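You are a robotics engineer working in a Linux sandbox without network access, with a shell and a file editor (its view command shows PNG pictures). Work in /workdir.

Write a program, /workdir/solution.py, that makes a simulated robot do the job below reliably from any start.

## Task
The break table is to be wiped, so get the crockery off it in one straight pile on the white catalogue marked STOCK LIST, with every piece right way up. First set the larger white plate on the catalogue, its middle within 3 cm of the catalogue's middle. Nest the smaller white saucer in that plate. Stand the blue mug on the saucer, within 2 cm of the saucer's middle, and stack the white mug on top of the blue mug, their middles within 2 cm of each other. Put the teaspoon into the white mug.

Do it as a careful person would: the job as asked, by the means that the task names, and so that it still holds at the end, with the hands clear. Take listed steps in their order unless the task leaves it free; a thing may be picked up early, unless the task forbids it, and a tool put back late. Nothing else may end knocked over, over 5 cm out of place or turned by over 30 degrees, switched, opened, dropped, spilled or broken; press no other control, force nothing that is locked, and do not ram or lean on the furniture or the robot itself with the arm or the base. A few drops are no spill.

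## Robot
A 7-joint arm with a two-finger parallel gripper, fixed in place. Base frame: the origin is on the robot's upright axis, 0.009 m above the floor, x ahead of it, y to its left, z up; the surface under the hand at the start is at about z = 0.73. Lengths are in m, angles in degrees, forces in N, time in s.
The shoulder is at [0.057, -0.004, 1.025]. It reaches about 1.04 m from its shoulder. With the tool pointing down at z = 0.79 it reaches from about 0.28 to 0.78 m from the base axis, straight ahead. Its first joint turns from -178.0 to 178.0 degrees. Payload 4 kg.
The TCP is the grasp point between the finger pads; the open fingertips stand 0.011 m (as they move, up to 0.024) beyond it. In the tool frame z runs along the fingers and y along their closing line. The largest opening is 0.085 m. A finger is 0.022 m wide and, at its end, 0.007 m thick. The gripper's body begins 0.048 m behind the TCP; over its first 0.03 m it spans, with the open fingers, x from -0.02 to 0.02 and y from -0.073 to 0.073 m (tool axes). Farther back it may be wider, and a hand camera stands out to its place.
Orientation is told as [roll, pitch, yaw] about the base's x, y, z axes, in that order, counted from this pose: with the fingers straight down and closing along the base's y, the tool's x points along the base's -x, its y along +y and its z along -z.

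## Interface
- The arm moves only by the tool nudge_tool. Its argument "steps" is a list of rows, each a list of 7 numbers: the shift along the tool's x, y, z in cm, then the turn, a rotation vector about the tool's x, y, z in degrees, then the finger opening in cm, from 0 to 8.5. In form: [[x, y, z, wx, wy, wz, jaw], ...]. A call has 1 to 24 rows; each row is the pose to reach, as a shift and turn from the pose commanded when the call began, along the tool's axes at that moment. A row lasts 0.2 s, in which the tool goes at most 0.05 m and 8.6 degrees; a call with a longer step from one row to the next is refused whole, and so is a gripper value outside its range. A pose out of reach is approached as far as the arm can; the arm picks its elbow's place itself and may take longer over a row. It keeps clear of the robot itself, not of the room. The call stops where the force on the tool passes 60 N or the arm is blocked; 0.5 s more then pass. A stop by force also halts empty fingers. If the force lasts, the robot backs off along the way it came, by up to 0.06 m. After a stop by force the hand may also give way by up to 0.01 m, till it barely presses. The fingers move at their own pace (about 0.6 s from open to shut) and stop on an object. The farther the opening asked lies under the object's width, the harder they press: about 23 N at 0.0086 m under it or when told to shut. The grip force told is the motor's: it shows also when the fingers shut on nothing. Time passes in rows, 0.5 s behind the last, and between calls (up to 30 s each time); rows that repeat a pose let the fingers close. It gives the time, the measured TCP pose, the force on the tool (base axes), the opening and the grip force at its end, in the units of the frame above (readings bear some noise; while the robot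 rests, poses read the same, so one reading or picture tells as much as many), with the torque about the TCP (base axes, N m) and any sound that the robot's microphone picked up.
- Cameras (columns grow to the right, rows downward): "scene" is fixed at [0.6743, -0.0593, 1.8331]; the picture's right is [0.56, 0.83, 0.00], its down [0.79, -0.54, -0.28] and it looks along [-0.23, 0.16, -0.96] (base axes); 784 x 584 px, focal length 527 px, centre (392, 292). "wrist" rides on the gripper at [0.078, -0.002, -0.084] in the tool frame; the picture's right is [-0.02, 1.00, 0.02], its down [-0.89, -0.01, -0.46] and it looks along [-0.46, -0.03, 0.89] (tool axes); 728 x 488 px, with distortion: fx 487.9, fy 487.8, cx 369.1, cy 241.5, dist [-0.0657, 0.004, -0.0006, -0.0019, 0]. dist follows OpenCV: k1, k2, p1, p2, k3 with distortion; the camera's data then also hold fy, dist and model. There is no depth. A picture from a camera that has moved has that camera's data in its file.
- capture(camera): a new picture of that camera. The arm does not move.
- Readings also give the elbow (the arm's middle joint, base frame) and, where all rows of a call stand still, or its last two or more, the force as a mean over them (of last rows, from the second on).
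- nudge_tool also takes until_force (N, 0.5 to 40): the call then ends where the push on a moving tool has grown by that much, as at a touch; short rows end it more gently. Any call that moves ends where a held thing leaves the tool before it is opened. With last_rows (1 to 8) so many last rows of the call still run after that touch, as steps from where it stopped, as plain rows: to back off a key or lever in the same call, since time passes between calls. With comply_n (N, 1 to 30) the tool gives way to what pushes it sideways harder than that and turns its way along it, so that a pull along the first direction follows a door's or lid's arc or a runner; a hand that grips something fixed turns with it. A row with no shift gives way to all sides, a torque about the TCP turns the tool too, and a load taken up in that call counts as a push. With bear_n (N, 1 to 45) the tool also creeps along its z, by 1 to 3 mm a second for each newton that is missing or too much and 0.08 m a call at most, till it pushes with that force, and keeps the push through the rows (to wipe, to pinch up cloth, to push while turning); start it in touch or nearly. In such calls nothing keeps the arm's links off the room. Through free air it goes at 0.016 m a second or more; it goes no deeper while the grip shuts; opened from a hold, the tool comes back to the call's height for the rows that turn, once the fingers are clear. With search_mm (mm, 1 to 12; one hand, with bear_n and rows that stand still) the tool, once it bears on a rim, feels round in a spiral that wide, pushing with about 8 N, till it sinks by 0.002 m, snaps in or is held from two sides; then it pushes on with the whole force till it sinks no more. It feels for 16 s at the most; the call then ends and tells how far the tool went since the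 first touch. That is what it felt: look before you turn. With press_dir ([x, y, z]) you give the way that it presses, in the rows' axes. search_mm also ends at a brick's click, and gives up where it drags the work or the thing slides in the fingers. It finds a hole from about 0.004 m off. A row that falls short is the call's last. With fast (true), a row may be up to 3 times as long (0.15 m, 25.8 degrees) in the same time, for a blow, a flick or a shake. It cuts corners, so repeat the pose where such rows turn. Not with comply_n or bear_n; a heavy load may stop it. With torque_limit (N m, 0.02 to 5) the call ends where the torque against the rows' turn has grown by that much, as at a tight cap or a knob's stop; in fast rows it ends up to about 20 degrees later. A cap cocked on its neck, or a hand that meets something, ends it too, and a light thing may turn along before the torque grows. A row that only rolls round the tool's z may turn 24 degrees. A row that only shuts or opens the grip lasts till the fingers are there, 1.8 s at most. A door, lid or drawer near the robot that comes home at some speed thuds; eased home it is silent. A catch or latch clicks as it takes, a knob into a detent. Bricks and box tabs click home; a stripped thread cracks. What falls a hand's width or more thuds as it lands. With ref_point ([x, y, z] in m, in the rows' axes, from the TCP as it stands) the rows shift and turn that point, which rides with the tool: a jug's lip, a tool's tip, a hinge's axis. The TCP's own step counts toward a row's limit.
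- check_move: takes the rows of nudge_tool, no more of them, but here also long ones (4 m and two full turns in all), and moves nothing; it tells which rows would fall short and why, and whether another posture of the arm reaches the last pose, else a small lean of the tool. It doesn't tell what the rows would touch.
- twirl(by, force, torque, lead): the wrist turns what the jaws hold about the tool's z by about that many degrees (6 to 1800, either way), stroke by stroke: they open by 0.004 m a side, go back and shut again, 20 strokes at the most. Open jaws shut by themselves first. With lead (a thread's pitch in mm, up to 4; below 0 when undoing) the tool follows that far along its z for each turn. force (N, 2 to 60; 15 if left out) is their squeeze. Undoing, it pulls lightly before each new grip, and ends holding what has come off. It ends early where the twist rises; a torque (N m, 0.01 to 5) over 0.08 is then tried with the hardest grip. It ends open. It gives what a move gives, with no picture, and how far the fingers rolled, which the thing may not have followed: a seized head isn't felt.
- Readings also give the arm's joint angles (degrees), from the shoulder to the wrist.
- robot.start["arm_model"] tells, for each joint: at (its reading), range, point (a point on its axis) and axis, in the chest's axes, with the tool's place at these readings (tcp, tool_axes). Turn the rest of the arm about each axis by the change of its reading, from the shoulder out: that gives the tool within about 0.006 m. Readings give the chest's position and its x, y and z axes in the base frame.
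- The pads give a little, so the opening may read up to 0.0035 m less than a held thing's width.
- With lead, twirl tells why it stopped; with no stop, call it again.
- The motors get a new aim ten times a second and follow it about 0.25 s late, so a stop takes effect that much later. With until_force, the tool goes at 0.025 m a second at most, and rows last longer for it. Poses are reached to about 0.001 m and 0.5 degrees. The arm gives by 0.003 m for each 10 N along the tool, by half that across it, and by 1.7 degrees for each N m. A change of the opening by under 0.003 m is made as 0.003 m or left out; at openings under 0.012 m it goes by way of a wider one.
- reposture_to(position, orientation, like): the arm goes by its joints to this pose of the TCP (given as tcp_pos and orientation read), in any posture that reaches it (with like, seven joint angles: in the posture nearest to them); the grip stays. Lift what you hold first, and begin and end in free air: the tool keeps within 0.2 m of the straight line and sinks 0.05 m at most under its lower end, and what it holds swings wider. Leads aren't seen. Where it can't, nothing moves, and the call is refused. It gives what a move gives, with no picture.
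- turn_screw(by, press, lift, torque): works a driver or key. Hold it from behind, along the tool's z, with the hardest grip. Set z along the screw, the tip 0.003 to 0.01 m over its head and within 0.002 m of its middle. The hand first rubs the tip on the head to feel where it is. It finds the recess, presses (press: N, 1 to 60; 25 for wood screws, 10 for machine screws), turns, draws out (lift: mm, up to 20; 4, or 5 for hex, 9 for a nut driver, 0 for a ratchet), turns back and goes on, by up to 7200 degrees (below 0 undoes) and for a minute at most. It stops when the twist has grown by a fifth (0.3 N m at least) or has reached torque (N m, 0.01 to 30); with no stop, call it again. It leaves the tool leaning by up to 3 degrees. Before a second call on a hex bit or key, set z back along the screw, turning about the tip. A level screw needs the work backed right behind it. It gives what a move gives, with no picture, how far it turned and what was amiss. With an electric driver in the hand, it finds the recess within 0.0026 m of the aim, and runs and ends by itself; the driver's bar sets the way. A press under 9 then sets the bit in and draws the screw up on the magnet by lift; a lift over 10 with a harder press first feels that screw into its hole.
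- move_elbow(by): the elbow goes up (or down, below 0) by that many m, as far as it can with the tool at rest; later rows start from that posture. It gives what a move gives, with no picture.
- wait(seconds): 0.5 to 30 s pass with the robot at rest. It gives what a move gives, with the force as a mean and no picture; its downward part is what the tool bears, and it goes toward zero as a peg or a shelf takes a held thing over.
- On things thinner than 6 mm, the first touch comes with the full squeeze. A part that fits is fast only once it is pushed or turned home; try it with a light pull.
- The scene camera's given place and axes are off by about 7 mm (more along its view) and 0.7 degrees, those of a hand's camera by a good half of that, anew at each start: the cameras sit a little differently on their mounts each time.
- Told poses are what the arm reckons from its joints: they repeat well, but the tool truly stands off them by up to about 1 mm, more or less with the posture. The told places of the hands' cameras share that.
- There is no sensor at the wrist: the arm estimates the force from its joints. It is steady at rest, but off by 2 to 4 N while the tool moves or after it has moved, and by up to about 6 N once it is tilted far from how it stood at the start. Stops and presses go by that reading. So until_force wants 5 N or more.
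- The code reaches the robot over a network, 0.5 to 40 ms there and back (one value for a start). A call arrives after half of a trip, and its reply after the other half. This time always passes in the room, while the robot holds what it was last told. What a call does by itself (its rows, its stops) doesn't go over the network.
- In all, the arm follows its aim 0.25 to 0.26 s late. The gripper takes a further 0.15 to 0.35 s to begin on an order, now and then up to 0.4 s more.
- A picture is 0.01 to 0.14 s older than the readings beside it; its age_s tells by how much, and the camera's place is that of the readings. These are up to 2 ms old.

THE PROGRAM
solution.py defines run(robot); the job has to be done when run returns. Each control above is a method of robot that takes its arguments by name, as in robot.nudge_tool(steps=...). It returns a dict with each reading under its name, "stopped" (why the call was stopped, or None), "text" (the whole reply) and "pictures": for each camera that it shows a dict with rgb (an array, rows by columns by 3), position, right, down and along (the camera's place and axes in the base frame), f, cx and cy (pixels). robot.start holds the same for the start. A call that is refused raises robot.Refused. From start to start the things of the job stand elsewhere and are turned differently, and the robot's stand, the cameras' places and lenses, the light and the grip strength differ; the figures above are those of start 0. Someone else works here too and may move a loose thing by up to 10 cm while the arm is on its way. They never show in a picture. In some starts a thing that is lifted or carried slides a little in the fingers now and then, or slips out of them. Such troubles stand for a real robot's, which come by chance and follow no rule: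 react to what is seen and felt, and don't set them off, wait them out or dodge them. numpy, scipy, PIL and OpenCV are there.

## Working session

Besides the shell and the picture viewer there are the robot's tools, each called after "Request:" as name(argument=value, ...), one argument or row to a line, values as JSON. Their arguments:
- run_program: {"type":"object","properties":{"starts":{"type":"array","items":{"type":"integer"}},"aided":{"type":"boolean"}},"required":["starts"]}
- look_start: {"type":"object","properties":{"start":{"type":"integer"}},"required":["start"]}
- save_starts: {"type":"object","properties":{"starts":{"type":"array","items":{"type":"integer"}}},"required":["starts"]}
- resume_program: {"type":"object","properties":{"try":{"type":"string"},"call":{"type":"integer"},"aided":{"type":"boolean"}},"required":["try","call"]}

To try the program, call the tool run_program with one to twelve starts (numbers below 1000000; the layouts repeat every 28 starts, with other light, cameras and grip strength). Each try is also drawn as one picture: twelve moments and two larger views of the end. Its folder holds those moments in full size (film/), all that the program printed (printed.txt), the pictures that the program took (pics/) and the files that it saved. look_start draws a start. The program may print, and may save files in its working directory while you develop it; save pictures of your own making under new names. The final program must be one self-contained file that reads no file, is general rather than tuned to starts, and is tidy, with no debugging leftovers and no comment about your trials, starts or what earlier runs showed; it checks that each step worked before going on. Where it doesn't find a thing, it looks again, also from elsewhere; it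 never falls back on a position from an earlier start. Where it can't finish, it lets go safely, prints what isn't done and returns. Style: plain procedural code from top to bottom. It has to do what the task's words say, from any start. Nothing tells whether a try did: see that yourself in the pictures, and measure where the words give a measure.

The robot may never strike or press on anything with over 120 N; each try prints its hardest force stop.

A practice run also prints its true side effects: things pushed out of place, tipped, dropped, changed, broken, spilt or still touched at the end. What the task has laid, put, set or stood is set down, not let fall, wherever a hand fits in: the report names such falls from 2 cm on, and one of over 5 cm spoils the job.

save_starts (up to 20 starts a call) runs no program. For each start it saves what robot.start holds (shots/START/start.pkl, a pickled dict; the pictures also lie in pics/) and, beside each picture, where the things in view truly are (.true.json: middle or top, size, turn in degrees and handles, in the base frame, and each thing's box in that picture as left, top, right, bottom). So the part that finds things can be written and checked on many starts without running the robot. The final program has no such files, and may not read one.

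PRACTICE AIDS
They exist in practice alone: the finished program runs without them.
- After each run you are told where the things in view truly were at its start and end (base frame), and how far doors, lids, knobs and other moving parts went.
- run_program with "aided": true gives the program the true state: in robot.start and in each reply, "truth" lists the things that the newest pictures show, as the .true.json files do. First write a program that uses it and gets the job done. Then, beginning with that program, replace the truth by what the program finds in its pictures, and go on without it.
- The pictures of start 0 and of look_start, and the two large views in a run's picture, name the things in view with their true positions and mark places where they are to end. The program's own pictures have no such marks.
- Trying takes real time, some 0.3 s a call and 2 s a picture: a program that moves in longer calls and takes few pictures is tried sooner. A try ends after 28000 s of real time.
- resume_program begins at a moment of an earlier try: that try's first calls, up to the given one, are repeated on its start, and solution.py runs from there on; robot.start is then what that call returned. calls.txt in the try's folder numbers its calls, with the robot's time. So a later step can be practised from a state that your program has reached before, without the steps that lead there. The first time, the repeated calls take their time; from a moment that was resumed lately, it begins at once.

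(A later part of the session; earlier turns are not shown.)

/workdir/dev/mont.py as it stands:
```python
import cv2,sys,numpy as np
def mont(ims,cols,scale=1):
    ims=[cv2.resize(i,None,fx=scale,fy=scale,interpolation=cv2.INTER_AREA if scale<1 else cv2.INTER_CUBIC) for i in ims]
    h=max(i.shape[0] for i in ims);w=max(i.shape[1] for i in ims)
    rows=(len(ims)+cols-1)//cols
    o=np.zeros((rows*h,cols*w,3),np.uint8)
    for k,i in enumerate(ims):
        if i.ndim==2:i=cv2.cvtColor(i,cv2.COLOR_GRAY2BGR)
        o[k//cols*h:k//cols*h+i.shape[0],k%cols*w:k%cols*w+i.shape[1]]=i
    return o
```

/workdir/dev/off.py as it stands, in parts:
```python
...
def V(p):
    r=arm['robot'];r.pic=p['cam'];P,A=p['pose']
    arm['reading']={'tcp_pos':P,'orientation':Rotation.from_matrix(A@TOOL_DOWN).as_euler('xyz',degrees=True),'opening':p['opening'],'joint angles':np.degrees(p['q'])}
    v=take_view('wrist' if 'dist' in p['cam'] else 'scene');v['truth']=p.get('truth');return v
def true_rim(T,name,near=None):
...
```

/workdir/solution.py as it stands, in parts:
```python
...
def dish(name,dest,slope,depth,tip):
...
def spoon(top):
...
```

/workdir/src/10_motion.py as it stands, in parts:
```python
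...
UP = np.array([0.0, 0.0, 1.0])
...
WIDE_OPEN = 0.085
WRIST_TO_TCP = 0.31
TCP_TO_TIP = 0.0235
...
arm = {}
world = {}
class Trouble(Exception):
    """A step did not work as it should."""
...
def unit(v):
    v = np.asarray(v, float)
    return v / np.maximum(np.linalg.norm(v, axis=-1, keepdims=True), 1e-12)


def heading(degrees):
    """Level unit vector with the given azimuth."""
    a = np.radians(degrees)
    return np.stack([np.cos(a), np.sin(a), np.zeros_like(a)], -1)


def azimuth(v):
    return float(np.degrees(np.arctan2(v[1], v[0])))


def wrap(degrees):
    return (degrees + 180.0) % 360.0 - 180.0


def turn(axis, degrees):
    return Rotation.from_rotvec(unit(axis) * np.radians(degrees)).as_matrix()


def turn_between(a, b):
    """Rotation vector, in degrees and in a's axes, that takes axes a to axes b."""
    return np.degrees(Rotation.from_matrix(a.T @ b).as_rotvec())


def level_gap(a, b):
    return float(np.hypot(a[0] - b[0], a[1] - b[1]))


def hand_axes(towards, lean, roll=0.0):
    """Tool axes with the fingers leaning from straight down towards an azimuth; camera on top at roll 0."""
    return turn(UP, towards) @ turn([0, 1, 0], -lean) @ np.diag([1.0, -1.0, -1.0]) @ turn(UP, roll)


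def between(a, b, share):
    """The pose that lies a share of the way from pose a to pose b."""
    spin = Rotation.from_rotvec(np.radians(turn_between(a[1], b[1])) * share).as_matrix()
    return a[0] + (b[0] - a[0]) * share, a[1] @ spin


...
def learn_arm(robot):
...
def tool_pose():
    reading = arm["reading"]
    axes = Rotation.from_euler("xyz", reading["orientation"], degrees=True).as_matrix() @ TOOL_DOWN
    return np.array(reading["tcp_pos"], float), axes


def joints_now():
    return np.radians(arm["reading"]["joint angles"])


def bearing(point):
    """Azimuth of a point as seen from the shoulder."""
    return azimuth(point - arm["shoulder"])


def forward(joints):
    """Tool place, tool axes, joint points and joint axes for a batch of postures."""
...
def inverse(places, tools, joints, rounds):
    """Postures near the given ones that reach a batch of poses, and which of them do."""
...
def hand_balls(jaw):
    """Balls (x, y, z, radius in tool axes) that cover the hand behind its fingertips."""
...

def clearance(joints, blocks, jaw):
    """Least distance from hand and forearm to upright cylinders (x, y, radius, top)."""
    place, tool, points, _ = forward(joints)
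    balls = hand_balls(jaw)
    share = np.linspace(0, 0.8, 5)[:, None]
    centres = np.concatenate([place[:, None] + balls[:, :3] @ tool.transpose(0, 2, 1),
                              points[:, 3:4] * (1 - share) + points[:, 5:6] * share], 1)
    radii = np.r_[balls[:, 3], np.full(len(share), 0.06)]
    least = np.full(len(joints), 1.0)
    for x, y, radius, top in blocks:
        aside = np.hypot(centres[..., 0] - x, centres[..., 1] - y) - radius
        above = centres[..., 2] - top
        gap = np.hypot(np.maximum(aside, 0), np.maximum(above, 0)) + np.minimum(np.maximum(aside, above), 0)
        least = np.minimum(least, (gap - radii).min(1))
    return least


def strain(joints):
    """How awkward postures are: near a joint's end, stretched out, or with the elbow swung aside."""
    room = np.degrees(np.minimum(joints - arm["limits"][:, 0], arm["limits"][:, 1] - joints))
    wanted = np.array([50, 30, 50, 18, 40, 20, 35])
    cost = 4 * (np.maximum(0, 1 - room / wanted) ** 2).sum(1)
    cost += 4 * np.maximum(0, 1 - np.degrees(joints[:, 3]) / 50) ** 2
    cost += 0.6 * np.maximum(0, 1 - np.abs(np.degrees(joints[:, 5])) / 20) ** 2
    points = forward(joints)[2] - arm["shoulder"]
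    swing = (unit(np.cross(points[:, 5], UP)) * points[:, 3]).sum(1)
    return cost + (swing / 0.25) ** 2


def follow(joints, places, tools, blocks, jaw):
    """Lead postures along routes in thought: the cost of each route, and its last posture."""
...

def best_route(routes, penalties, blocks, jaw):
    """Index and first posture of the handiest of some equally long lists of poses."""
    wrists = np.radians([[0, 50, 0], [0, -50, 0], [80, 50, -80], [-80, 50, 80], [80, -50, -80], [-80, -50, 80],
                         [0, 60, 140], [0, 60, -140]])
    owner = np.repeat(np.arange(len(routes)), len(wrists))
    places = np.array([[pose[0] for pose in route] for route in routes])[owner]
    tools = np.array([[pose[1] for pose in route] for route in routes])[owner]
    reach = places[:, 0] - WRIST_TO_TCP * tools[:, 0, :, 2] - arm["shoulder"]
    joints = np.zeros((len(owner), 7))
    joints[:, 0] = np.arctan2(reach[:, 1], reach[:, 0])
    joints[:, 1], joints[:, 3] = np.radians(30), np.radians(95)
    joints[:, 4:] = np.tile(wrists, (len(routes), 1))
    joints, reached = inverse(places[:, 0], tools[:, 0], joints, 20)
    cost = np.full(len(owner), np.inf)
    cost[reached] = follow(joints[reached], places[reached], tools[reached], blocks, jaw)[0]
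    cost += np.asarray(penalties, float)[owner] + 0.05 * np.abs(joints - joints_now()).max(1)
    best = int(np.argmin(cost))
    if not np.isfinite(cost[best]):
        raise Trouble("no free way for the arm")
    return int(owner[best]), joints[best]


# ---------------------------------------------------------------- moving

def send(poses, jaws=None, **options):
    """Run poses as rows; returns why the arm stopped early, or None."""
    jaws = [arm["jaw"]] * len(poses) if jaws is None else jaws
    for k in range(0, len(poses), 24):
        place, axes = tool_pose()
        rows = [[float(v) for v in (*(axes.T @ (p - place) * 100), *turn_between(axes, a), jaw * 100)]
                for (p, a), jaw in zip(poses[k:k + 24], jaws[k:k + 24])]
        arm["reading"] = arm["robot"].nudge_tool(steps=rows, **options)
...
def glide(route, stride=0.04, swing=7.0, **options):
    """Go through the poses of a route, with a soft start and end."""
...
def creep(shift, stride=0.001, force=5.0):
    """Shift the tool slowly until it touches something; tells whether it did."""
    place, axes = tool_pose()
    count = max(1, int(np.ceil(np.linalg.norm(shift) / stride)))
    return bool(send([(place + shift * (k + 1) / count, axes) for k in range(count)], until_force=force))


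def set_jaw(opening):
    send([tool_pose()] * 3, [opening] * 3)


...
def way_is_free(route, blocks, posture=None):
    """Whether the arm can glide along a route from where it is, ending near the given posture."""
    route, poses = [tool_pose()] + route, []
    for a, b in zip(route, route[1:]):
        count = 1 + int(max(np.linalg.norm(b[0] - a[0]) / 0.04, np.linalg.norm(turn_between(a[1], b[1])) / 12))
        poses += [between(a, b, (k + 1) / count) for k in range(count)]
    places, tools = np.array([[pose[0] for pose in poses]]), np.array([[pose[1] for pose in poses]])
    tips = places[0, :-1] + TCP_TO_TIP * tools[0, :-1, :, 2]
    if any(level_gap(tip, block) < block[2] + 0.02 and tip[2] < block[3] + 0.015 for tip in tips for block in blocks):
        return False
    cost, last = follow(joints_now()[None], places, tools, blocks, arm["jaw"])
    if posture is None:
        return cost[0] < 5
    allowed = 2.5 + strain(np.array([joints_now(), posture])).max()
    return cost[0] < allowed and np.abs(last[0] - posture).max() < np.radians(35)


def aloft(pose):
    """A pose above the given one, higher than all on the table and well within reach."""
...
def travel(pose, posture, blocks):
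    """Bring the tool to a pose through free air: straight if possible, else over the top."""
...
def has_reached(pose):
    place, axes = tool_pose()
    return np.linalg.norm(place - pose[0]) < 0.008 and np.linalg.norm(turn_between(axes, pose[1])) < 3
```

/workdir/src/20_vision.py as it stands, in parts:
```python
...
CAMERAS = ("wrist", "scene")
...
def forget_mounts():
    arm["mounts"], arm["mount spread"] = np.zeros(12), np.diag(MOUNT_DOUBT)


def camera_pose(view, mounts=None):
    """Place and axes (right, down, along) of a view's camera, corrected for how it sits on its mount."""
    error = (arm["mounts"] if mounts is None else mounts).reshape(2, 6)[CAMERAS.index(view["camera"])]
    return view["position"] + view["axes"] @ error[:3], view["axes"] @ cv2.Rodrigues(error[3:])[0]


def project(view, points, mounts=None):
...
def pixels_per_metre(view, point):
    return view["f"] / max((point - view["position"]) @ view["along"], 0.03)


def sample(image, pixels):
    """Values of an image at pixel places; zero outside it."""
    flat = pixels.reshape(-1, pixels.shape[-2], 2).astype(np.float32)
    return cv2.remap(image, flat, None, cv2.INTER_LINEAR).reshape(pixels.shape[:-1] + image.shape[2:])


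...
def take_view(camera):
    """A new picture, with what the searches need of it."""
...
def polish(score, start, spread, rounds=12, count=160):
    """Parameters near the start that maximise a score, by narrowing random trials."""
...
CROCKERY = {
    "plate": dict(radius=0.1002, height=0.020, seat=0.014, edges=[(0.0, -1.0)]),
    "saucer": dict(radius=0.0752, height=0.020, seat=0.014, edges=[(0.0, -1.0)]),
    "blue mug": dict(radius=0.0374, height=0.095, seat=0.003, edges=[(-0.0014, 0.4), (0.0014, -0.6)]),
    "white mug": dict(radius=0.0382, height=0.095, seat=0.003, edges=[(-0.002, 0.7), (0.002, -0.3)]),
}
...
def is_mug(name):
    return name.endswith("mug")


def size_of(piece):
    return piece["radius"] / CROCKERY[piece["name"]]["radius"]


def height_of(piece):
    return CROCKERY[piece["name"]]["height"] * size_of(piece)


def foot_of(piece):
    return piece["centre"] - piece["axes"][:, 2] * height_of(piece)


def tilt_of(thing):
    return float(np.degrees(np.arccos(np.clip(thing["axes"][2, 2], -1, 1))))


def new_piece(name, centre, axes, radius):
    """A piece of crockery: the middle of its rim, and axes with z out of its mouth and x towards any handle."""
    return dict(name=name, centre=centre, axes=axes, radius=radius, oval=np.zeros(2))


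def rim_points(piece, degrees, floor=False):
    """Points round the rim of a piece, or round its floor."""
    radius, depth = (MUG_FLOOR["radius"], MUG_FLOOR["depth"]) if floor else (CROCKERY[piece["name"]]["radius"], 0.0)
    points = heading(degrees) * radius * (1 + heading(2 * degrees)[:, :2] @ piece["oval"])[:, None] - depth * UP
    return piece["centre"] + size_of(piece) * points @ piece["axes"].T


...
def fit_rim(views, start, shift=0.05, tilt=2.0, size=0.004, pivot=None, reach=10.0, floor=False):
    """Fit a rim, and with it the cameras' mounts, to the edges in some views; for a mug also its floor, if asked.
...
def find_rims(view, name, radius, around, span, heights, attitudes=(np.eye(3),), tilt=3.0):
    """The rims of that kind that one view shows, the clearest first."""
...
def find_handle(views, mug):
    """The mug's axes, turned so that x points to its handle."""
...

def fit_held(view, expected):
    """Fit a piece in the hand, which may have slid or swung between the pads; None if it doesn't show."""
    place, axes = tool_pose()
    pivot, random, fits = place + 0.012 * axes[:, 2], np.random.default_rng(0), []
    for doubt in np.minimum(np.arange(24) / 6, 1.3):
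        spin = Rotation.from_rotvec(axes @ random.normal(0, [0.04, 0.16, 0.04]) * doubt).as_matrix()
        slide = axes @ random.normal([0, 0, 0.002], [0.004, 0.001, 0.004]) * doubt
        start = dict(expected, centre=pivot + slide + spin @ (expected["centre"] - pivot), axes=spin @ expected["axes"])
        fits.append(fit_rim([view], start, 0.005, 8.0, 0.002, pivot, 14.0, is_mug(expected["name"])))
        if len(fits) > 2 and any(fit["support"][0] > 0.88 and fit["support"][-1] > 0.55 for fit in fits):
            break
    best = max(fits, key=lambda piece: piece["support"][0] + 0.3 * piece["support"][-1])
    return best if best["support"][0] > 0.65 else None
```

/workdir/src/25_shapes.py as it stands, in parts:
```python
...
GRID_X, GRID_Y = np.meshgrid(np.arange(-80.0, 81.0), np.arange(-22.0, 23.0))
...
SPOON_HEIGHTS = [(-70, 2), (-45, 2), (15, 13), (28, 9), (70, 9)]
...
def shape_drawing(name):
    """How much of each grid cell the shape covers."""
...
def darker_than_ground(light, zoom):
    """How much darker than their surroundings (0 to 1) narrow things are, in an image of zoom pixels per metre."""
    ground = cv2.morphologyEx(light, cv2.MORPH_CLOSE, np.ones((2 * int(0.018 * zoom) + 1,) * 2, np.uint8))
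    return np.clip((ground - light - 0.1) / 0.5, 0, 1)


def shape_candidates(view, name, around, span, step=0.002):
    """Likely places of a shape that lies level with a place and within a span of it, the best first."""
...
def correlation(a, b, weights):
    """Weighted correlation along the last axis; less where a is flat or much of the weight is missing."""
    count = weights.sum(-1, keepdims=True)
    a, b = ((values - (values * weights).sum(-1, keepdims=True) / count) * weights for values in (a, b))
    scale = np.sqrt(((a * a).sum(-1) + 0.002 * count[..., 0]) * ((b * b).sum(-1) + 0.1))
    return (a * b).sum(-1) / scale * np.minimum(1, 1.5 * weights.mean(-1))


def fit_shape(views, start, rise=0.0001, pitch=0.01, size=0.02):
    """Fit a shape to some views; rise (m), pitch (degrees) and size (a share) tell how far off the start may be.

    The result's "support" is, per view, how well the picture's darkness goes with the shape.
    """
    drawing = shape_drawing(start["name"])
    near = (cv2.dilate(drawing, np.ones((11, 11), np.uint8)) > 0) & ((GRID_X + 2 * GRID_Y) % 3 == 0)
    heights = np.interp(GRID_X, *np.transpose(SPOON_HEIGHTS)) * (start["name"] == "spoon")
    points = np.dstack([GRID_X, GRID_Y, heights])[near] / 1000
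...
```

```bash
cd /workdir; python3 - <<'E'
s=open('src/10_motion.py').read()
a=s.index("def clearance(");b=s.index("def strain(")
s=s[:a]+'''def block(centre, radius, top, along=0.0, half=(0.0, 0.0)):
    """An obstacle that reaches up to a top: a rectangle, lying along an azimuth, widened by a radius."""
    return [centre[0], centre[1], radius, top, along, *half]


def gaps(points, blocks):
    """Distance from each point to the nearest block."""
    x, y, radius, top, along, length, width = np.transpose(blocks)
    offset = (points[..., :1] - x + 1j * (points[..., 1:2] - y)) * np.exp(-1j * np.radians(along))
    aside = np.hypot(np.maximum(np.abs(offset.real) - length, 0), np.maximum(np.abs(offset.imag) - width, 0)) - radius
    above = points[..., 2:] - top
    return (np.hypot(np.maximum(aside, 0), np.maximum(above, 0)) + np.minimum(np.maximum(aside, above), 0)).min(-1)


def hand_gap(places, tools, blocks, jaw):
    """Least distance from the hand to the blocks, for a batch of poses."""
    balls = hand_balls(jaw)
    return (gaps(places[..., None, :] + balls[:, :3] @ np.swapaxes(tools, -1, -2), blocks) - balls[:, 3]).min(-1)


def clearance(joints, blocks, jaw):
    """Least distance from hand and forearm to the blocks, for a batch of postures."""
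    place, tool, points, _ = forward(joints)
    share = np.linspace(0, 0.8, 5)[:, None]
    forearm = points[:, 3:4] * (1 - share) + points[:, 5:6] * share
    return np.minimum(hand_gap(place, tool, blocks, jaw), gaps(forearm, blocks).min(1) - 0.06)


'''+s[b:]
a=s.index("def best_route(");b=s.index("# ---------------------------------------------------------------- moving")
s=s[:a]+'''def best_route(routes, penalties, blocks, jaw):
    """Index and first posture of the handiest of some equally long lists of poses."""
    places = np.array([[pose[0] for pose in route] for route in routes])
    tools = np.array([[pose[1] for pose in route] for route in routes])
    hopeful = []
    for k in np.argsort(penalties):
        stretch = np.linalg.norm(places[k] - WRIST_TO_TCP * tools[k, :, :, 2] - arm["shoulder"], axis=1)
        if len(hopeful) < 120 and stretch.max() < 0.73 and hand_gap(places[k], tools[k], blocks, jaw).min() > 0:
            hopeful.append(k)
    if not hopeful:
        raise Trouble("no room for the hand")
    wrists = np.radians([[0, 50, 0], [0, -50, 0], [80, 50, -80], [-80, 50, 80], [80, -50, -80], [-80, -50, 80],
                         [0, 60, 140], [0, 60, -140]])
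    owner = np.repeat(hopeful, len(wrists))
    places, tools = places[owner], tools[owner]
    reach = places[:, 0] - WRIST_TO_TCP * tools[:, 0, :, 2] - arm["shoulder"]
    joints = np.zeros((len(owner), 7))
    joints[:, 0] = np.arctan2(reach[:, 1], reach[:, 0])
    joints[:, 1], joints[:, 3] = np.radians(30), np.radians(95)
    joints[:, 4:] = np.tile(wrists, (len(hopeful), 1))
    joints, reached = inverse(places[:, 0], tools[:, 0], joints, 20)
    cost = np.full(len(owner), np.inf)
    cost[reached] = follow(joints[reached], places[reached], tools[reached], blocks, jaw)[0]
    cost += np.asarray(penalties, float)[owner] + 0.05 * np.abs(joints - joints_now()).max(1)
    best = int(np.argmin(cost))
    if not np.isfinite(cost[best]):
        raise Trouble("no free way for the arm")
    return int(owner[best]), joints[best]


'''+s[b:]
s=s.replace('''    if any(level_gap(tip, block) < block[2] + 0.02 and tip[2] < block[3] + 0.015 for tip in tips for block in blocks):
''','''    if (gaps(tips, blocks) < 0.012 + arm["jaw"] / 2).any():
''')
open('src/10_motion.py','w').write(s)

s=open('src/25_shapes.py').read()
a=s.index("def fit_shape(")
s=s[:a]+'''def shape_points(shape, lengthwise, crosswise=0.0):
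    """Points on a shape, given in millimetres along and across it."""
    heights = np.interp(lengthwise, *np.transpose(SPOON_HEIGHTS)) * (shape["name"] == "spoon")
    points = np.stack(np.broadcast_arrays(lengthwise, crosswise, heights), -1) / 1000
    return shape["centre"] + shape["size"] * points @ shape["axes"].T


def fit_shape(view, start):
    """Fit a shape, in its own plane, to a view; "support" tells how well the picture's dark marks go with it."""
    zoom = pixels_per_metre(view, start["centre"])
    glint = 2 * int(0.003 * zoom) + 1 if start["name"] == "spoon" else 1
    light = cv2.morphologyEx(view["light"], cv2.MORPH_OPEN, cv2.getStructuringElement(cv2.MORPH_ELLIPSE, (glint,) * 2))
    marks = darker_than_ground(light, zoom) * view["grey"]
    drawing = shape_drawing(start["name"])
    near = (cv2.dilate(drawing, np.ones((11, 11), np.uint8)) > 0) & ((GRID_X + 2 * GRID_Y) % 3 == 0)
    points, rear = shape_points(start, GRID_X[near], GRID_Y[near]) - start["centre"], GRID_X[near] < 16

    def changes(trials):
        spins = Rotation.from_rotvec(trials[:, 2:3] * start["axes"][:, 2]).as_matrix()
        return start["centre"] + trials[:, :2] @ start["axes"][:, :2].T, spins, 1 + trials[:, 3]

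    def likeness(trials):
        centres, spins, growths = changes(trials)
        pixels = project(view, centres[:, None] + growths[:, None, None] * points @ spins.transpose(0, 2, 1))
        seen, shown = sample(dark, pixels), sample(view["free"], pixels) + 1e-6
        halves = [correlation(seen[:, part], wanted[part], shown[:, part]) for part in (rear, ~rear)]
        return 0.7 * np.minimum(*halves) + 0.3 * np.maximum(*halves) - 0.5 * trials[:, 3] ** 2

    best = np.zeros(4)
    for blur in (2.5, 0.8):
        dark = cv2.GaussianBlur(marks, (0, 0), blur * zoom / 1000)
        wanted = cv2.GaussianBlur(drawing, (0, 0), blur)[near]
        best = polish(likeness, best, np.array([0.001, 0.001, 0.012, 0.016]) * blur, 6, 96)
    centre, spin, growth = (value[0] for value in changes(best[None]))
    return dict(start, centre=centre, axes=spin @ start["axes"], size=start["size"] * growth,
                support=likeness(best[None]))


def find_shapes(view, name, around, span, heights):
    """The shapes of that kind that one view shows at about these heights, the clearest first."""
    fits = [fit_shape(view, shape) for z in heights
            for shape in shape_candidates(view, name, np.r_[around[:2], z], span)]
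    return sorted([shape for shape in fits if shape["support"][0] > 0.62], key=lambda shape: -shape["support"][0])


def cross_sights(views, points):
    """Where the lines of sight from some views through these points meet, and by how much they miss."""
    eyes = np.array([camera_pose(view)[0] for view in views])
    across = np.array([np.eye(3) - np.outer(ray, ray) for ray in unit(points - eyes)])
    meeting = np.linalg.solve(across.sum(0), (across @ eyes[..., None]).sum(0))[:, 0]
    return meeting, np.linalg.norm(across @ (meeting - eyes)[..., None], axis=1).max()


def join_sightings(views, shapes):
    """The shape in space that was seen in each of some views, or None if the sightings disagree."""
    marks = np.array([-50.0, 46.0])
    (rear, rear_miss), (front, front_miss) = (
        cross_sights(views, np.array([shape_points(shape, mark) for shape in shapes])) for mark in marks)
    model = shape_points(dict(shapes[0], centre=np.zeros(3), axes=np.eye(3), size=1.0), marks)
    size = np.linalg.norm(front - rear) / np.linalg.norm(model[1] - model[0])
    pitch = np.degrees(np.arcsin(unit(model[1] - model[0])[2]) - np.arcsin(unit(front - rear)[2]))
    axes = turn(UP, azimuth(front - rear)) @ turn([0, 1, 0], pitch if abs(pitch) > 8 else 0)
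    if max(rear_miss, front_miss) > 0.0035 or abs(size - 1) > 0.14:
        return None
    return dict(shapes[0], centre=(rear + front) / 2 - size * axes @ model.mean(0), axes=axes, size=size)


def metal_share(view, mug):
    """The share of a mug's mouth in which something dark or glinting stands out from the smooth inside."""
    mouth = np.zeros(view["light"].shape, np.uint8)
    outline = rim_points(dict(mug, radius=0.82 * mug["radius"]), np.arange(0.0, 360.0, 10.0))
    cv2.fillConvexPoly(mouth, project(view, outline).astype(np.int32), 1)
    window = np.ones((2 * int(0.002 * pixels_per_metre(view, mug["centre"])) + 1,) * 2, np.uint8)
    contrast = cv2.morphologyEx(view["light"], cv2.MORPH_GRADIENT, window)
    return float(((contrast > 0.3) * mouth * view["free"]).sum() / max(mouth.sum(), 1))
'''
open('src/25_shapes.py','w').write(s)
E
cat > src/30_find.py <<'E'


# ---------------------------------------------------------------- what stands where

PILE = ["catalogue", "plate", "saucer", "blue mug", "white mug", "spoon"]
CATALOGUE_HALF = np.array([0.15, 0.11])


def blocks_of(thing):
    centre, axes = thing["centre"], thing["axes"]
    if thing["name"] == "catalogue":
        return [block(centre, 0.006, centre[2], azimuth(axes[:, 0]), CATALOGUE_HALF * thing["size"])]
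    if thing["name"] == "spoon":
        return [block(centre, 0.012, centre[2] + 0.012, azimuth(axes[:, 0]), (0.06, 0))]
    foot, radius = foot_of(thing), thing["radius"] + 0.002
    top = max(centre[2], foot[2]) + radius * np.sin(np.radians(tilt_of(thing)))
    if not is_mug(thing["name"]) and tilt_of(thing) > 5:
        spots = rim_points(dict(thing, radius=0.7 * radius), np.arange(0.0, 360.0, 45.0))
        return [block(spot, 0.35 * radius, spot[2] + 0.3 * (top - centre[2])) for spot in [centre, *spots]]
    body = block((centre + foot) / 2, radius, top, azimuth(centre - foot), (level_gap(centre, foot) / 2, 0))
    handle = (centre + foot) / 2 + 0.06 * axes[:, 0]
    return [body, block(handle, 0.018, handle[2] + 0.03)] if is_mug(thing["name"]) else [body]


def obstacles(*without):
    """The table and all that is known to stand on it, but for the named things."""
    blocks = [block((0, 0), 9.0, world["table"])] + world["clutter"]
    return blocks + [part for name, thing in world["things"].items() if name not in without
                     for part in blocks_of(thing)]


def table_height(views):
    """The height at which the grain of the table lines up between views."""
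    x, y = np.meshgrid(np.arange(0.3, 1.1, 0.004), np.arange(-0.7, 0.7, 0.004))
    grains = [np.clip(cv2.GaussianBlur(view["light"], (0, 0), 2) - cv2.GaussianBlur(view["light"], (0, 0), 7),
                      -0.01, 0.01) * cv2.erode(view["free"], None, iterations=10) for view in views]

    def agreement(z):
        seen = np.array([sample(grain, project(view, np.dstack([x, y, np.full(x.shape, z)])))
                         for view, grain in zip(views, grains)])
        return (seen.sum(0) ** 2 - (seen ** 2).sum(0)).sum()

    rough = max(world["table"] + np.arange(-0.14, 0.08, 0.006), key=agreement)
    return max(rough + np.arange(-0.005, 0.006, 0.001), key=agreement)


def coloured_columns(views):
    """Top points of whatever is strongly coloured from every side that shows it."""
    points = np.stack(np.meshgrid(np.arange(0.2, 1.15, 0.02), np.arange(-0.9, 0.9, 0.02),
                                  world["table"] + np.arange(0.04, 0.32, 0.015)), -1)
    seen, coloured = np.zeros((2, *points.shape[:3]))
    for view in views:
        pixels = project(view, points)
        shown = sample(view["free"], pixels) > 0.99
        seen += shown
        coloured += shown & (sample(view["grey"], pixels) < 0.5)
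    tops = np.where((coloured >= 3) & (coloured >= 0.8 * seen), points[..., 2], 0).max(2)
    return np.column_stack([points[tops > 0][:, 0, :2], tops[tops > 0]])


# ---------------------------------------------------------------- looking

def look(point, distance, lean, side=0.0, roll=0.0, unlike=None):
    """A wrist view of a point, from about that far and with the hand about so; if asked, unlike an earlier view."""
    offset = np.array([0.078, 0.0, -0.083]) + distance * unit([-0.34, 0.0, 0.94])
    routes, penalties = [], []
    for more_lean in (0, 8, -8, 16, -16, 24):
        for more_side in range(-80, 81, 20):
            axes = hand_axes(bearing(point) + side + more_side, lean + more_lean, roll)
            sight = axes @ unit([-0.34, 0.0, 0.94])
            if unlike is None or sight @ unit(point - unlike["position"]) < np.cos(np.radians(25)):
                routes.append([(point - axes @ offset, axes)])
                penalties.append((more_lean / 15) ** 2 + (more_side / 50) ** 2)
    best, posture = best_route(routes, penalties, obstacles() + [block((0, 0), 9.0, world["table"] + 0.1)], WIDE_OPEN)
    arm["jaw"] = WIDE_OPEN
    travel(routes[best][0], posture, obstacles())
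    return take_view("wrist")


def sweep():
    """Wrist views of all the table within reach, and a scene view from each end of the sweep."""
    routes = [[(np.r_[(arm["shoulder"] + 0.45 * heading(way * towards))[:2], world["table"] + 0.4],
                hand_axes(way * towards - roll / 4, 42, roll)) for towards in np.linspace(-48, 48, 6)]
              for way in (-1, 1) for roll in (-80, 80)]
    best, posture = best_route(routes, [0] * len(routes), obstacles(), WIDE_OPEN)
    arm["jaw"] = WIDE_OPEN
    travel(routes[best][0], posture, obstacles())
    views = [take_view("scene"), take_view("wrist")]
    for pose in routes[best][1:]:
        glide([pose])
        views.append(take_view("wrist"))
    return views + [take_view("scene")]


def attitudes_of(name):
    """The ways in which a piece may have come to lie, other than level."""
    tilts = (20, 38, 56, 74, 90) if is_mug(name) else (12, 24, 36)
    return [turn(heading(float(towards)), tilt) for tilt in tilts for towards in range(0, 360, 15 if tilt > 30 else 30)]


def sightings(view, name, around, span, heights, tilted=False):
    """What may be the named thing in one view, near a place and between two heights; the clearest first."""
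    if name not in CROCKERY:
        count = 1 + int((heights[1] - heights[0]) / (0.06 * (view["position"][2] - around[2])))
        return find_shapes(view, name, around, span, np.linspace(*heights, 2 * count + 1)[1::2])
    radius = CROCKERY[name]["radius"] * world["sizes"].get(name, 1.0)
    found = find_rims(view, name, radius, around, span, heights, attitudes_of(name) if tilted else [np.eye(3)], 6.0)
    return [piece for piece in found if not is_another_piece(view, piece)]


def is_another_piece(view, piece):
    """Whether a rim in a view is just that of another dish, whose place is known."""
    degrees = np.arange(0.0, 360.0, 30.0)
    outline = project(view, rim_points(piece, degrees))
    for name in {"plate", "saucer"} & set(world["sizes"]) - {piece["name"]}:
        other = project(view, rim_points(world["things"][name], degrees))
        apart = np.abs(np.r_[outline.min(0) - other.min(0), outline.max(0) - other.max(0)]).max()
        if apart < 0.06 * np.ptp(other, axis=0).max():
            return True
    return False


def spot(views, name, tilted=False):
    """Rough places of the named thing from far views, the likeliest first."""
    low, high = {"spoon": (0, 0), "catalogue": (0.02, 0.11)}.get(name, (0.01, 0.2))
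    found = []
    for view in views:
        close = view["camera"] == "wrist"
        around = arm["shoulder"] + 0.6 * heading(bearing(view["position"] + 0.5 * view["along"]) if close else 0.0)
        around[2] = world["table"] + (low + high) / 2
        found += sightings(view, name, around, 0.28 if close else 0.65, world["table"] + np.array([low, high]), tilted)
    found = [thing for thing in found if level_gap(thing["centre"], arm["shoulder"]) < 1.0]
    votes = [thing["support"][0] + sum(other["support"][0] ** 4 for other in found
                                       if np.linalg.norm(other["centre"] - thing["centre"]) < 0.04) / 4
             for thing in found]
    distinct = []
    for k in np.argsort(votes)[::-1]:
        if all(level_gap(found[k]["centre"], other["centre"]) > 0.06 for other in distinct):
            distinct.append(found[k])
    return distinct[:3]


def measure(view, seen):
    """Fix a thing that a close view shows in space, by looking from elsewhere; None if the views disagree."""
    name, centre = seen["name"], seen["centre"]
    distance = 0.22 if is_mug(name) else 0.27
    if name not in CROCKERY:
        second = look(centre, distance, 52, unlike=view)
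        joined = [join_sightings([view, second], [seen, shape])
                  for shape in sightings(second, name, centre, 0.05, centre[2] + np.array([-0.02, 0.02]))]
        return next(filter(None, joined), None)
    if not world["sizes"]:
        views = [view] + [look(centre, distance, 45, roll=roll) for roll in (85, -85)]
    elif tilt_of(seen) > 15:
        side = wrap(azimuth(-seen["axes"][:, 2]) - bearing(centre))
        views = [view, look(centre, distance, min(30 + tilt_of(seen), 68), np.clip(side, -110, 110), unlike=view)]
    else:
        views = [view, look(centre, distance, 54, unlike=view)]
    eye, known = camera_pose(view)[0], name in world["sizes"]
    fits = [fit_rim(views, dict(seen, centre=eye + (centre - eye) * k, radius=seen["radius"] * k, oval=np.zeros(2)),
                    tilt=5.0, size=0.003 if known else 0.05, reach=14.0) for k in ([1] if known else [0.96, 1, 1.04])]
    piece = max(fits, key=lambda fit: fit["support"].sum() - 0.02 * fit["surprise"])
    if piece["support"].min() < 0.55 or piece["surprise"] > 5 or abs(size_of(piece) - 1) > 0.11:
        return None
    if piece["support"].min() > 0.75:
        arm["mounts"], arm["mount spread"] = piece["mounts"], piece["mount spread"]
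        world["sizes"][name] = size_of(piece)
    if is_mug(name):
        piece["axes"] = find_handle(views, piece)
    return dict(piece, views=views)


def inspect(name, place, stances):
    """Look closely for the named thing near a place, from each stance (lean, side) till it shows."""
    heights = np.clip(place[2] + np.array([-0.04, 0.04]), world["table"], None)
    if name in CROCKERY:
        heights = np.array([max(world["table"] + 0.01, place[2] - 0.12), place[2] + 0.08])
    for lean, side in stances:
        for _ in range(2):
            view = look(place, 0.25 if is_mug(name) else 0.33, lean, side)
            found = sightings(view, name, place, 0.15, heights)
            if name in CROCKERY and not (found and found[0]["support"][0] > 0.8):
                found += sightings(view, name, place, 0.15, heights, tilted=True)
            if not found:
                break
            seen = max(found, key=lambda thing: thing["support"][0])
            thing = measure(view, seen)
            if thing:
                return thing
    return None


def locate(name):
    """Find the named thing: where it was last seen, or else anywhere on the table."""
    things = world["things"]
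    thing = name in things and inspect(name, things[name]["centre"], [(25, 0), (58, 0)])
    if not thing:
        views = sweep()
        for tilted in (False, True)[:1 + (name in CROCKERY)]:
            for seen in [] if thing else spot(views, name, tilted):
                thing = thing or inspect(name, seen["centre"], [(25, 0), (62, 0)])
    if not thing:
        raise Trouble(f"the {name} is not to be seen")
    things[name] = thing
    return thing


def survey():
    """Get a first idea of the table and of all that stands on it."""
    views, things = sweep(), world["things"]
    world["table"] = table_height([view for view in views if view["camera"] == "wrist"])
    for name in ("plate", "saucer", "catalogue", "spoon"):
        things.update((name, thing) for thing in spot(views[:-1], name)[:1])
    columns = coloured_columns(views[:-1])
    raised = [things[name] for name in ("saucer", "plate")
              if name in things and foot_of(things[name])[2] > world["table"] + 0.06]
    under = [np.linalg.norm(columns[:, :2] - dish["centre"][:2], axis=1) < 0.09 for dish in raised]
    for name, k in zip(("blue mug", "white mug"), np.argsort([-near.sum() for near in under], kind="stable")):
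        centre = np.r_[raised[k]["centre"][:2], world["table"] + CROCKERY[name]["height"]]
        things[name] = new_piece(name, centre, np.eye(3), CROCKERY[name]["radius"])
    world["clutter"] = [block(top, 0.018, top[2] + 0.01) for k, top in enumerate(columns)
                        if not any(near[k] for near in under)]
E
cat > src/40_job.py <<'E'


# ---------------------------------------------------------------- gripping the crockery

DISH_JAW, MUG_JAW, SPOON_JAW = 0.026, 0.03, 0.024
# Per dish: the slope of its brim, and how far it is tipped away from the hand to keep the lower finger off the pile.
BRIM_SLOPE = {"plate": 24.0, "saucer": 20.0}
LAYING_TIP = {"plate": 8.0, "saucer": 11.0}


def brim_grip(dish, degrees, roll, slope, raised=0.0):
    """The pose that pinches a dish's brim at an angle round it, the fingers sloping down into it."""
    axes = dish["axes"] @ hand_axes(degrees + 180, 90 - slope, roll)
    edge = rim_points(dish, np.array([degrees]))[0]
    return edge + (raised - 0.001) * dish["axes"][:, 2] + 0.001 * axes[:, 2], axes


def dish_grips(dish, blocks):
    """Ways to take a dish: the pose before the grip, the grip, the pose in which the dish then hangs, a penalty."""
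    natural = BRIM_SLOPE[dish["name"]]
    for degrees in np.arange(0.0, 360.0, 15.0):
        low = gaps(rim_points(dish, np.array([degrees]))[0] - 0.03 * UP, blocks) < 0
        for steeper in (0, 6, 12, 20):
            for roll in (-90, 90):
                place, axes = brim_grip(dish, degrees, roll, natural + steeper, 0.008 * low)
                yield ((place - 0.05 * axes[:, 2], axes), (place, axes), brim_grip(dish, degrees, roll, natural),
                       steeper / 5 + 1.5 * low)


def mug_grips(mug, blocks):
    """Ways to take a mug by its wall, clear of its handle; told as for a dish."""
    for degrees in np.arange(45.0, 316.0, 15.0):
        edge = mug["centre"] + 0.037 * size_of(mug) * mug["axes"] @ heading(degrees)
        for lean, roll in ((25, 0), (12, 0), (40, 0), (25, 180), (40, 180), (52, 0), (52, 180)):
            for way in (-90, 90):
                axes = mug["axes"] @ hand_axes(degrees + way, lean, roll)
                place = edge + mug["axes"] @ ((TCP_TO_TIP * np.cos(np.radians(lean)) - 0.034 * np.cos(np.radians(lean))) * UP
                                              - 0.003 * heading(degrees + way))
                outer_tip = place + TCP_TO_TIP * axes[:, 2] + 0.02 * mug["axes"] @ heading(degrees)
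                if gaps(outer_tip, blocks) > 0.012:
                    yield ((place + 0.06 * mug["axes"][:, 2], axes), (place, axes), (place, axes),
                           abs(lean - 25) / 15 + roll / 90)


def clear_height(start, end, radius, blocks):
    """How high the lowest point of something that wide has to be to pass from one place to another."""
    path = start + (end - start) * np.linspace(0, 1, 30)[:, None]
    path[:, 2] = world["table"] - 0.1
    tops = [part[3] for part in blocks if gaps(path, [part]).min() < radius + 0.03]
    return max(*tops, world["table"] + 0.085) + 0.028


def plan_carry(piece, target):
    """The grip, the route and its first posture for standing a piece upright with its foot on a target."""
    name, blocks = piece["name"], obstacles(piece["name"])
    upright = turn(np.cross(piece["axes"][:, 2], UP), tilt_of(piece))
    lowest = min(foot_of(piece)[2], piece["centre"][2] - piece["radius"] * np.sin(np.radians(tilt_of(piece))))
    clear = clear_height(piece["centre"], target, max(piece["radius"], 0.08), blocks)
    routes, penalties, holds = [], [], []
    for before, grip, hold, penalty in (mug_grips if is_mug(name) else dish_grips)(piece, blocks):
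        if hand_gap(*grip, blocks, 0.02) < 0 or np.linalg.norm(grip[0] - WRIST_TO_TCP * grip[1][:, 2]
                                                               - arm["shoulder"]) > 0.73:
            continue
        sag = 2 * piece["radius"] * np.radians(np.linalg.norm(turn_between(grip[1], hold[1])))
        lifted = grip[0] + max(0.035, clear - lowest + sag) * UP, grip[1]
        towards = azimuth(upright @ hold[1][:, 2])
        for side in (0, -25, 25, -50, 50):
            swing = wrap(bearing(target) + side - towards)
            spin = turn(UP, swing) @ upright
            placed = target + height_of(piece) * UP + spin @ (hold[0] - piece["centre"]), spin @ hold[1]
            over = placed[0] + max(0.03, clear - target[2]) * UP, placed[1]
            routes.append([(before[0] + 0.05 * UP, before[1]), before, grip, lifted, over,
                           (placed[0] + 0.015 * UP, placed[1])])
            penalties.append(penalty + (side / 80) ** 2 + (wrap(towards - bearing(piece["centre"])) / 80) ** 2)
            holds.append(hold)
    best, posture = best_route(routes, penalties, blocks, 0.02)
    return routes[best], holds[best], posture


def carried(thing, hold):
    """Where a thing is now, if it has gone along with the hand since the hand had that pose."""
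    place, axes = tool_pose()
    spin = axes @ hold[1].T
    return dict(thing, centre=place + spin @ (thing["centre"] - hold[0]), axes=spin @ thing["axes"])


def is_holding():
    return arm["jaw"] == 0 and arm["reading"]["opening"] > 0.0012


def carry(thing, hold, route, stride, swing=5.0, **options):
    """Glide with a thing in the hand; if it gets lost on the way, note where to look for it."""
    stopped = glide(route, stride, swing, **options)
    if not is_holding():
        centre = carried(thing, hold)["centre"]
        world["things"][thing["name"]] = dict(thing, centre=np.r_[centre[:2], min(centre[2], thing["centre"][2])])
        raise Trouble(f"the {thing['name']} slipped out of the fingers")
    if stopped or not has_reached(route[-1]):
        raise Trouble(f"the {thing['name']} did not get where it should ({stopped})")


def take_piece(piece, route, posture):
    """Go to a piece, see that it is still there, and shut the fingers on it."""
    name, (hover, before, grip) = piece["name"], route[:3]
    arm["jaw"] = MUG_JAW if is_mug(name) else DISH_JAW
    travel(hover, posture, obstacles())
    glide([before], 0.02)
    seen = fit_rim([take_view("wrist")], piece, shift=0.002, tilt=1.0)
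    if seen["support"][0] < 0.5 or np.linalg.norm(seen["centre"] - piece["centre"]) > 0.005:
        raise Trouble(f"the {name} is no longer where it was")
    world["way out"] = [before, hover]
    if glide([grip], 0.01, until_force=7.0):
        place, axes = tool_pose()
        short = grip[0] - place
        if np.linalg.norm(short) > (0.006 if is_mug(name) else 0.016):
            raise Trouble(f"the fingers met something on their way to the {name}")
        glide([(place + 0.002 * UP, axes), (place + 0.002 * UP + short * [1, 1, 0], axes)], 0.005)
    world["taken at"] = tool_pose()
    set_jaw(0)
    if not is_holding() or arm["reading"]["opening"] > 0.014:
        raise Trouble(f"the fingers did not get the {name}")


def aim_piece(piece, hold, target, tip, gap):
    """Bring a held piece's foot to a gap over a target, tipped away from the hand; returns how it is held."""
    expected = carried(piece, hold)
    views = [take_view(camera) for camera in CAMERAS[:1 if is_mug(piece["name"]) else 2]]
    piece, hold = fit_held(views, expected) or expected, tool_pose()
    place, axes = hold
    wanted = turn(np.cross(UP, axes[:, 2]), tip) @ UP
    spin = Rotation.align_vectors([wanted], [piece["axes"][:, 2]])[0].as_matrix()
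    pose = target + gap * UP + spin @ (place - foot_of(piece)), spin @ axes
    carry(piece, hold, [(np.r_[pose[0][:2], max(place[2], pose[0][2])], pose[1]), pose], 0.01, 3.0)
    return piece, hold


def set_down(piece, hold, target):
    """Lower a held piece till it rests on the target, and take the hand away."""
    name = piece["name"]
    if is_mug(name):
        for gap in (0.014, 0.009):
            piece, hold = aim_piece(piece, hold, target, 0.0, gap)
    else:
        piece, hold = aim_piece(piece, hold, target, LAYING_TIP[name], 0.022)
    touched = creep(-0.03 * UP, 0.001 if is_mug(name) else 0.0015)
    world["things"][name] = carried(piece, hold)
    if not touched:
        raise Trouble(f"nothing bore the {name}")
    place, axes = tool_pose()
    if is_mug(name):
        set_jaw(0.026)
        glide([(place + 0.07 * UP, axes)], 0.01)
    else:
        upper = axes[:, 1] * np.sign(axes[2, 1])
        lower_tip = place + TCP_TO_TIP * axes[:, 2] - 0.011 * upper
        sink = max(0.0, lower_tip[2] - target[2] - 0.002) if name == "plate" else 0.0
        send([(place + (0.004 * upper - sink * UP) * share, axes) for share in (0, 0.25, 0.5, 0.75, 1, 1)], [0.016] * 6)
        place = tool_pose()[0]
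        out = -0.025 * axes[:, 2]
        glide([(place + out * [1, 1, 0.2 if name == "plate" else 1], axes), (place + 2 * out, axes),
               (place + 2.5 * out + 0.05 * UP, axes)], 0.01)
    world["way out"] = []


def move_piece(piece, target):
    route, hold, posture = plan_carry(piece, target)
    take_piece(piece, route, posture)
    world["way out"] = []
    carry(piece, hold, route[3:4], 0.015)
    carry(piece, hold, route[4:5], 0.025)
    set_down(piece, hold, target)


# ---------------------------------------------------------------- the spoon

def plan_spoon(spoon, mug):
    """The route, and its first posture, that takes the spoon by its handle and lowers it bowl first into a mug."""
    routes, penalties = [], []
    tip = shape_points(spoon, 70.0)
    for mark in (-22.0, -32.0, -10.0):
        for lean in (0, 12, -12, 24, 36, 48):
            axes = spoon["axes"] @ hand_axes(180, -lean)
            under = spoon["centre"] + spoon["axes"][:, 0] * mark * spoon["size"] / 1000
            place = under - TCP_TO_TIP * axes[:, 2] + 0.011 * abs(np.sin(np.radians(lean))) * UP
            to_tip = axes.T @ (tip - place)
            for side in range(-90, 91, 30):
                towards = bearing(mug["centre"]) + side
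                dipping = hand_axes(towards, 67 - lean)
                mouth = mug["centre"] - dipping @ to_tip
                high = np.r_[place[:2], mug["centre"][2] + 0.09]
                routes.append([(place + 0.12 * UP, axes), (place + 0.03 * UP, axes), (place, axes), (high, axes),
                               (mouth + 0.04 * UP, dipping), (mouth + 0.01 * UP, dipping),
                               (mouth - 0.086 * size_of(mug) * UP - 0.013 * heading(towards), dipping)])
                penalties.append(abs(mark + 22) / 10 + abs(lean) / 12 + (side / 70) ** 2)
    best, posture = best_route(routes, penalties, obstacles("spoon", "white mug"), SPOON_JAW)
    return routes[best], posture


def put_spoon(spoon, mug):
    (hover, before, grip, high, over, mouth, inside), posture = plan_spoon(spoon, mug)
    arm["jaw"] = WIDE_OPEN
    travel(hover, posture, obstacles())
    seen = fit_shape(take_view("wrist"), spoon)
    if seen["support"][0] < 0.5 or np.linalg.norm(seen["centre"] - spoon["centre"]) > 0.006:
        raise Trouble("the spoon is no longer where it was")
    set_jaw(SPOON_JAW)
    world["way out"] = [hover]
    if glide([before], 0.01, until_force=7.0) or not creep(-0.045 * UP, 0.0015):
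        raise Trouble("the fingers did not get down to the spoon")
    place, axes = tool_pose()
    if place[2] > grip[0][2] + 0.012:
        raise Trouble("the fingers met something over the spoon")
    send([(place + 0.0015 * UP, axes)])
    hold = world["taken at"] = tool_pose()
    set_jaw(0)
    if not is_holding() or arm["reading"]["opening"] > 0.014:
        raise Trouble("the fingers did not get the spoon")
    world["way out"] = []
    carry(spoon, hold, [high], 0.025)
    carry(spoon, hold, [over, mouth], 0.025, 6.0)
    if glide([inside], 0.003, until_force=5.0) and tool_pose()[0][2] > inside[0][2] + 0.04:
        glide([over], 0.01)
        raise Trouble("the spoon did not go into the mug")
    set_jaw(SPOON_JAW)
    place, axes = tool_pose()
    glide([(place - 0.06 * axes[:, 2] + 0.02 * UP, axes), (place - 0.08 * axes[:, 2] + 0.07 * UP, axes)], 0.012)
    world["things"]["spoon"] = dict(spoon, centre=mug["centre"] + 0.04 * UP)


# ---------------------------------------------------------------- the job

def seat_of(thing):
    """Where the foot of the next piece belongs."""
    if thing["name"] == "catalogue":
        return thing["centre"]
    return thing["centre"] - CROCKERY[thing["name"]]["seat"] * size_of(thing) * thing["axes"][:, 2]


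def is_seated(piece, support):
    """Whether a piece stands upright in the middle of its support."""
    allowed = {"plate": 0.022, "saucer": 0.015, "blue mug": 0.014, "white mug": 0.012}[piece["name"]]
    return (level_gap(piece["centre"], support["centre"]) < allowed and tilt_of(piece) < 6
            and abs(foot_of(piece)[2] - seat_of(support)[2]) < 0.01)


def let_go():
    """Put back whatever the hand still holds, and take the hand out of the way."""
    if is_holding() and np.linalg.norm(tool_pose()[0] - world["taken at"][0]) > 0.005:
        place, axes = world["taken at"]
        glide([(np.r_[place[:2], max(tool_pose()[0][2], place[2] + 0.02)], axes), (place + 0.02 * UP, axes)], 0.02, 5.0)
        creep(-0.03 * UP, 0.0015)
        world["way out"] = [(place - 0.05 * axes[:, 2], axes)]
    if arm["jaw"] == 0:
        set_jaw(0.022)
    if world["way out"]:
        glide(world["way out"], 0.012)
    world["way out"] = []


def run(robot):
    learn_arm(robot)
    forget_mounts()
    world.update({"table": tool_pose()[0][2] - 0.36, "things": {}, "sizes": {}, "clutter": [], "way out": []})
    things = world["things"]
    survey()
    locate("plate")
    step, tried = 0, set()
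    for _ in range(24):
        name = PILE[step]
        try:
            if name == "spoon" and name in tried:
                mug = locate("white mug")
                if min(metal_share(view, mug) for view in mug["views"]) > 0.04:
                    step += 1
                    break
            thing = locate(name)
            if step == 0 or (name in CROCKERY and is_seated(thing, things[PILE[step - 1]])):
                step += 1
                continue
            tried.add(name)
            if name == "spoon":
                put_spoon(thing, things["white mug"])
            else:
                move_piece(thing, seat_of(things[PILE[step - 1]]))
        except (Trouble, robot.Refused) as trouble:
            print(f"{name}: {trouble}")
            let_go()
    glide([aloft(tool_pose())])
    print("Done." if step == len(PILE) else "Not done: " + ", ".join(PILE[max(step, 1):]))
E
python3 - <<'E'
s=open('/workdir/src/20_vision.py').read()
s=s.replace("def fit_held(view, expected):","def fit_held(views, expected):").replace("fits.append(fit_rim([view], start, 0.005","fits.append(fit_rim(views, start, 0.005")
open('/workdir/src/20_vision.py','w').write(s)
s=open('/workdir/src/10_motion.py').read()
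s=s.replace('''    places = np.array([[pose[0] for pose in route] for route in routes])
    tools = np.array([[pose[1] for pose in route] for route in routes])
    hopeful = []
    for k in np.argsort(penalties):
        stretch = np.linalg.norm(places[k] - WRIST_TO_TCP * tools[k, :, :, 2] - arm["shoulder"], axis=1)
        if len(hopeful) < 120 and stretch.max() < 0.73 and hand_gap(places[k], tools[k], blocks, jaw).min() > 0:
            hopeful.append(k)
    if not hopeful:
        raise Trouble("no room for the hand")
''','''    hopeful, places, tools = [], [], []
    for k in np.argsort(penalties):
        if len(hopeful) < 100 and all(has_room(pose, blocks, jaw) for pose in routes[k]):
            poses = filled_in(routes[k], 2 * len(routes[k]) - 2)
            hopeful.append(k)
            places.append([pose[0] for pose in poses])
            tools.append([pose[1] for pose in poses])
    if not hopeful:
        raise Trouble("no room for the hand")
''')
s=s.replace('''    owner = np.repeat(hopeful, len(wrists))
    places, tools = places[owner], tools[owner]
''','''    owner, places, tools = (np.repeat(values, len(wrists), 0) for values in (hopeful, places, tools))
''')
s=s.replace('''def best_route(''','''def has_room(pose, blocks, jaw):
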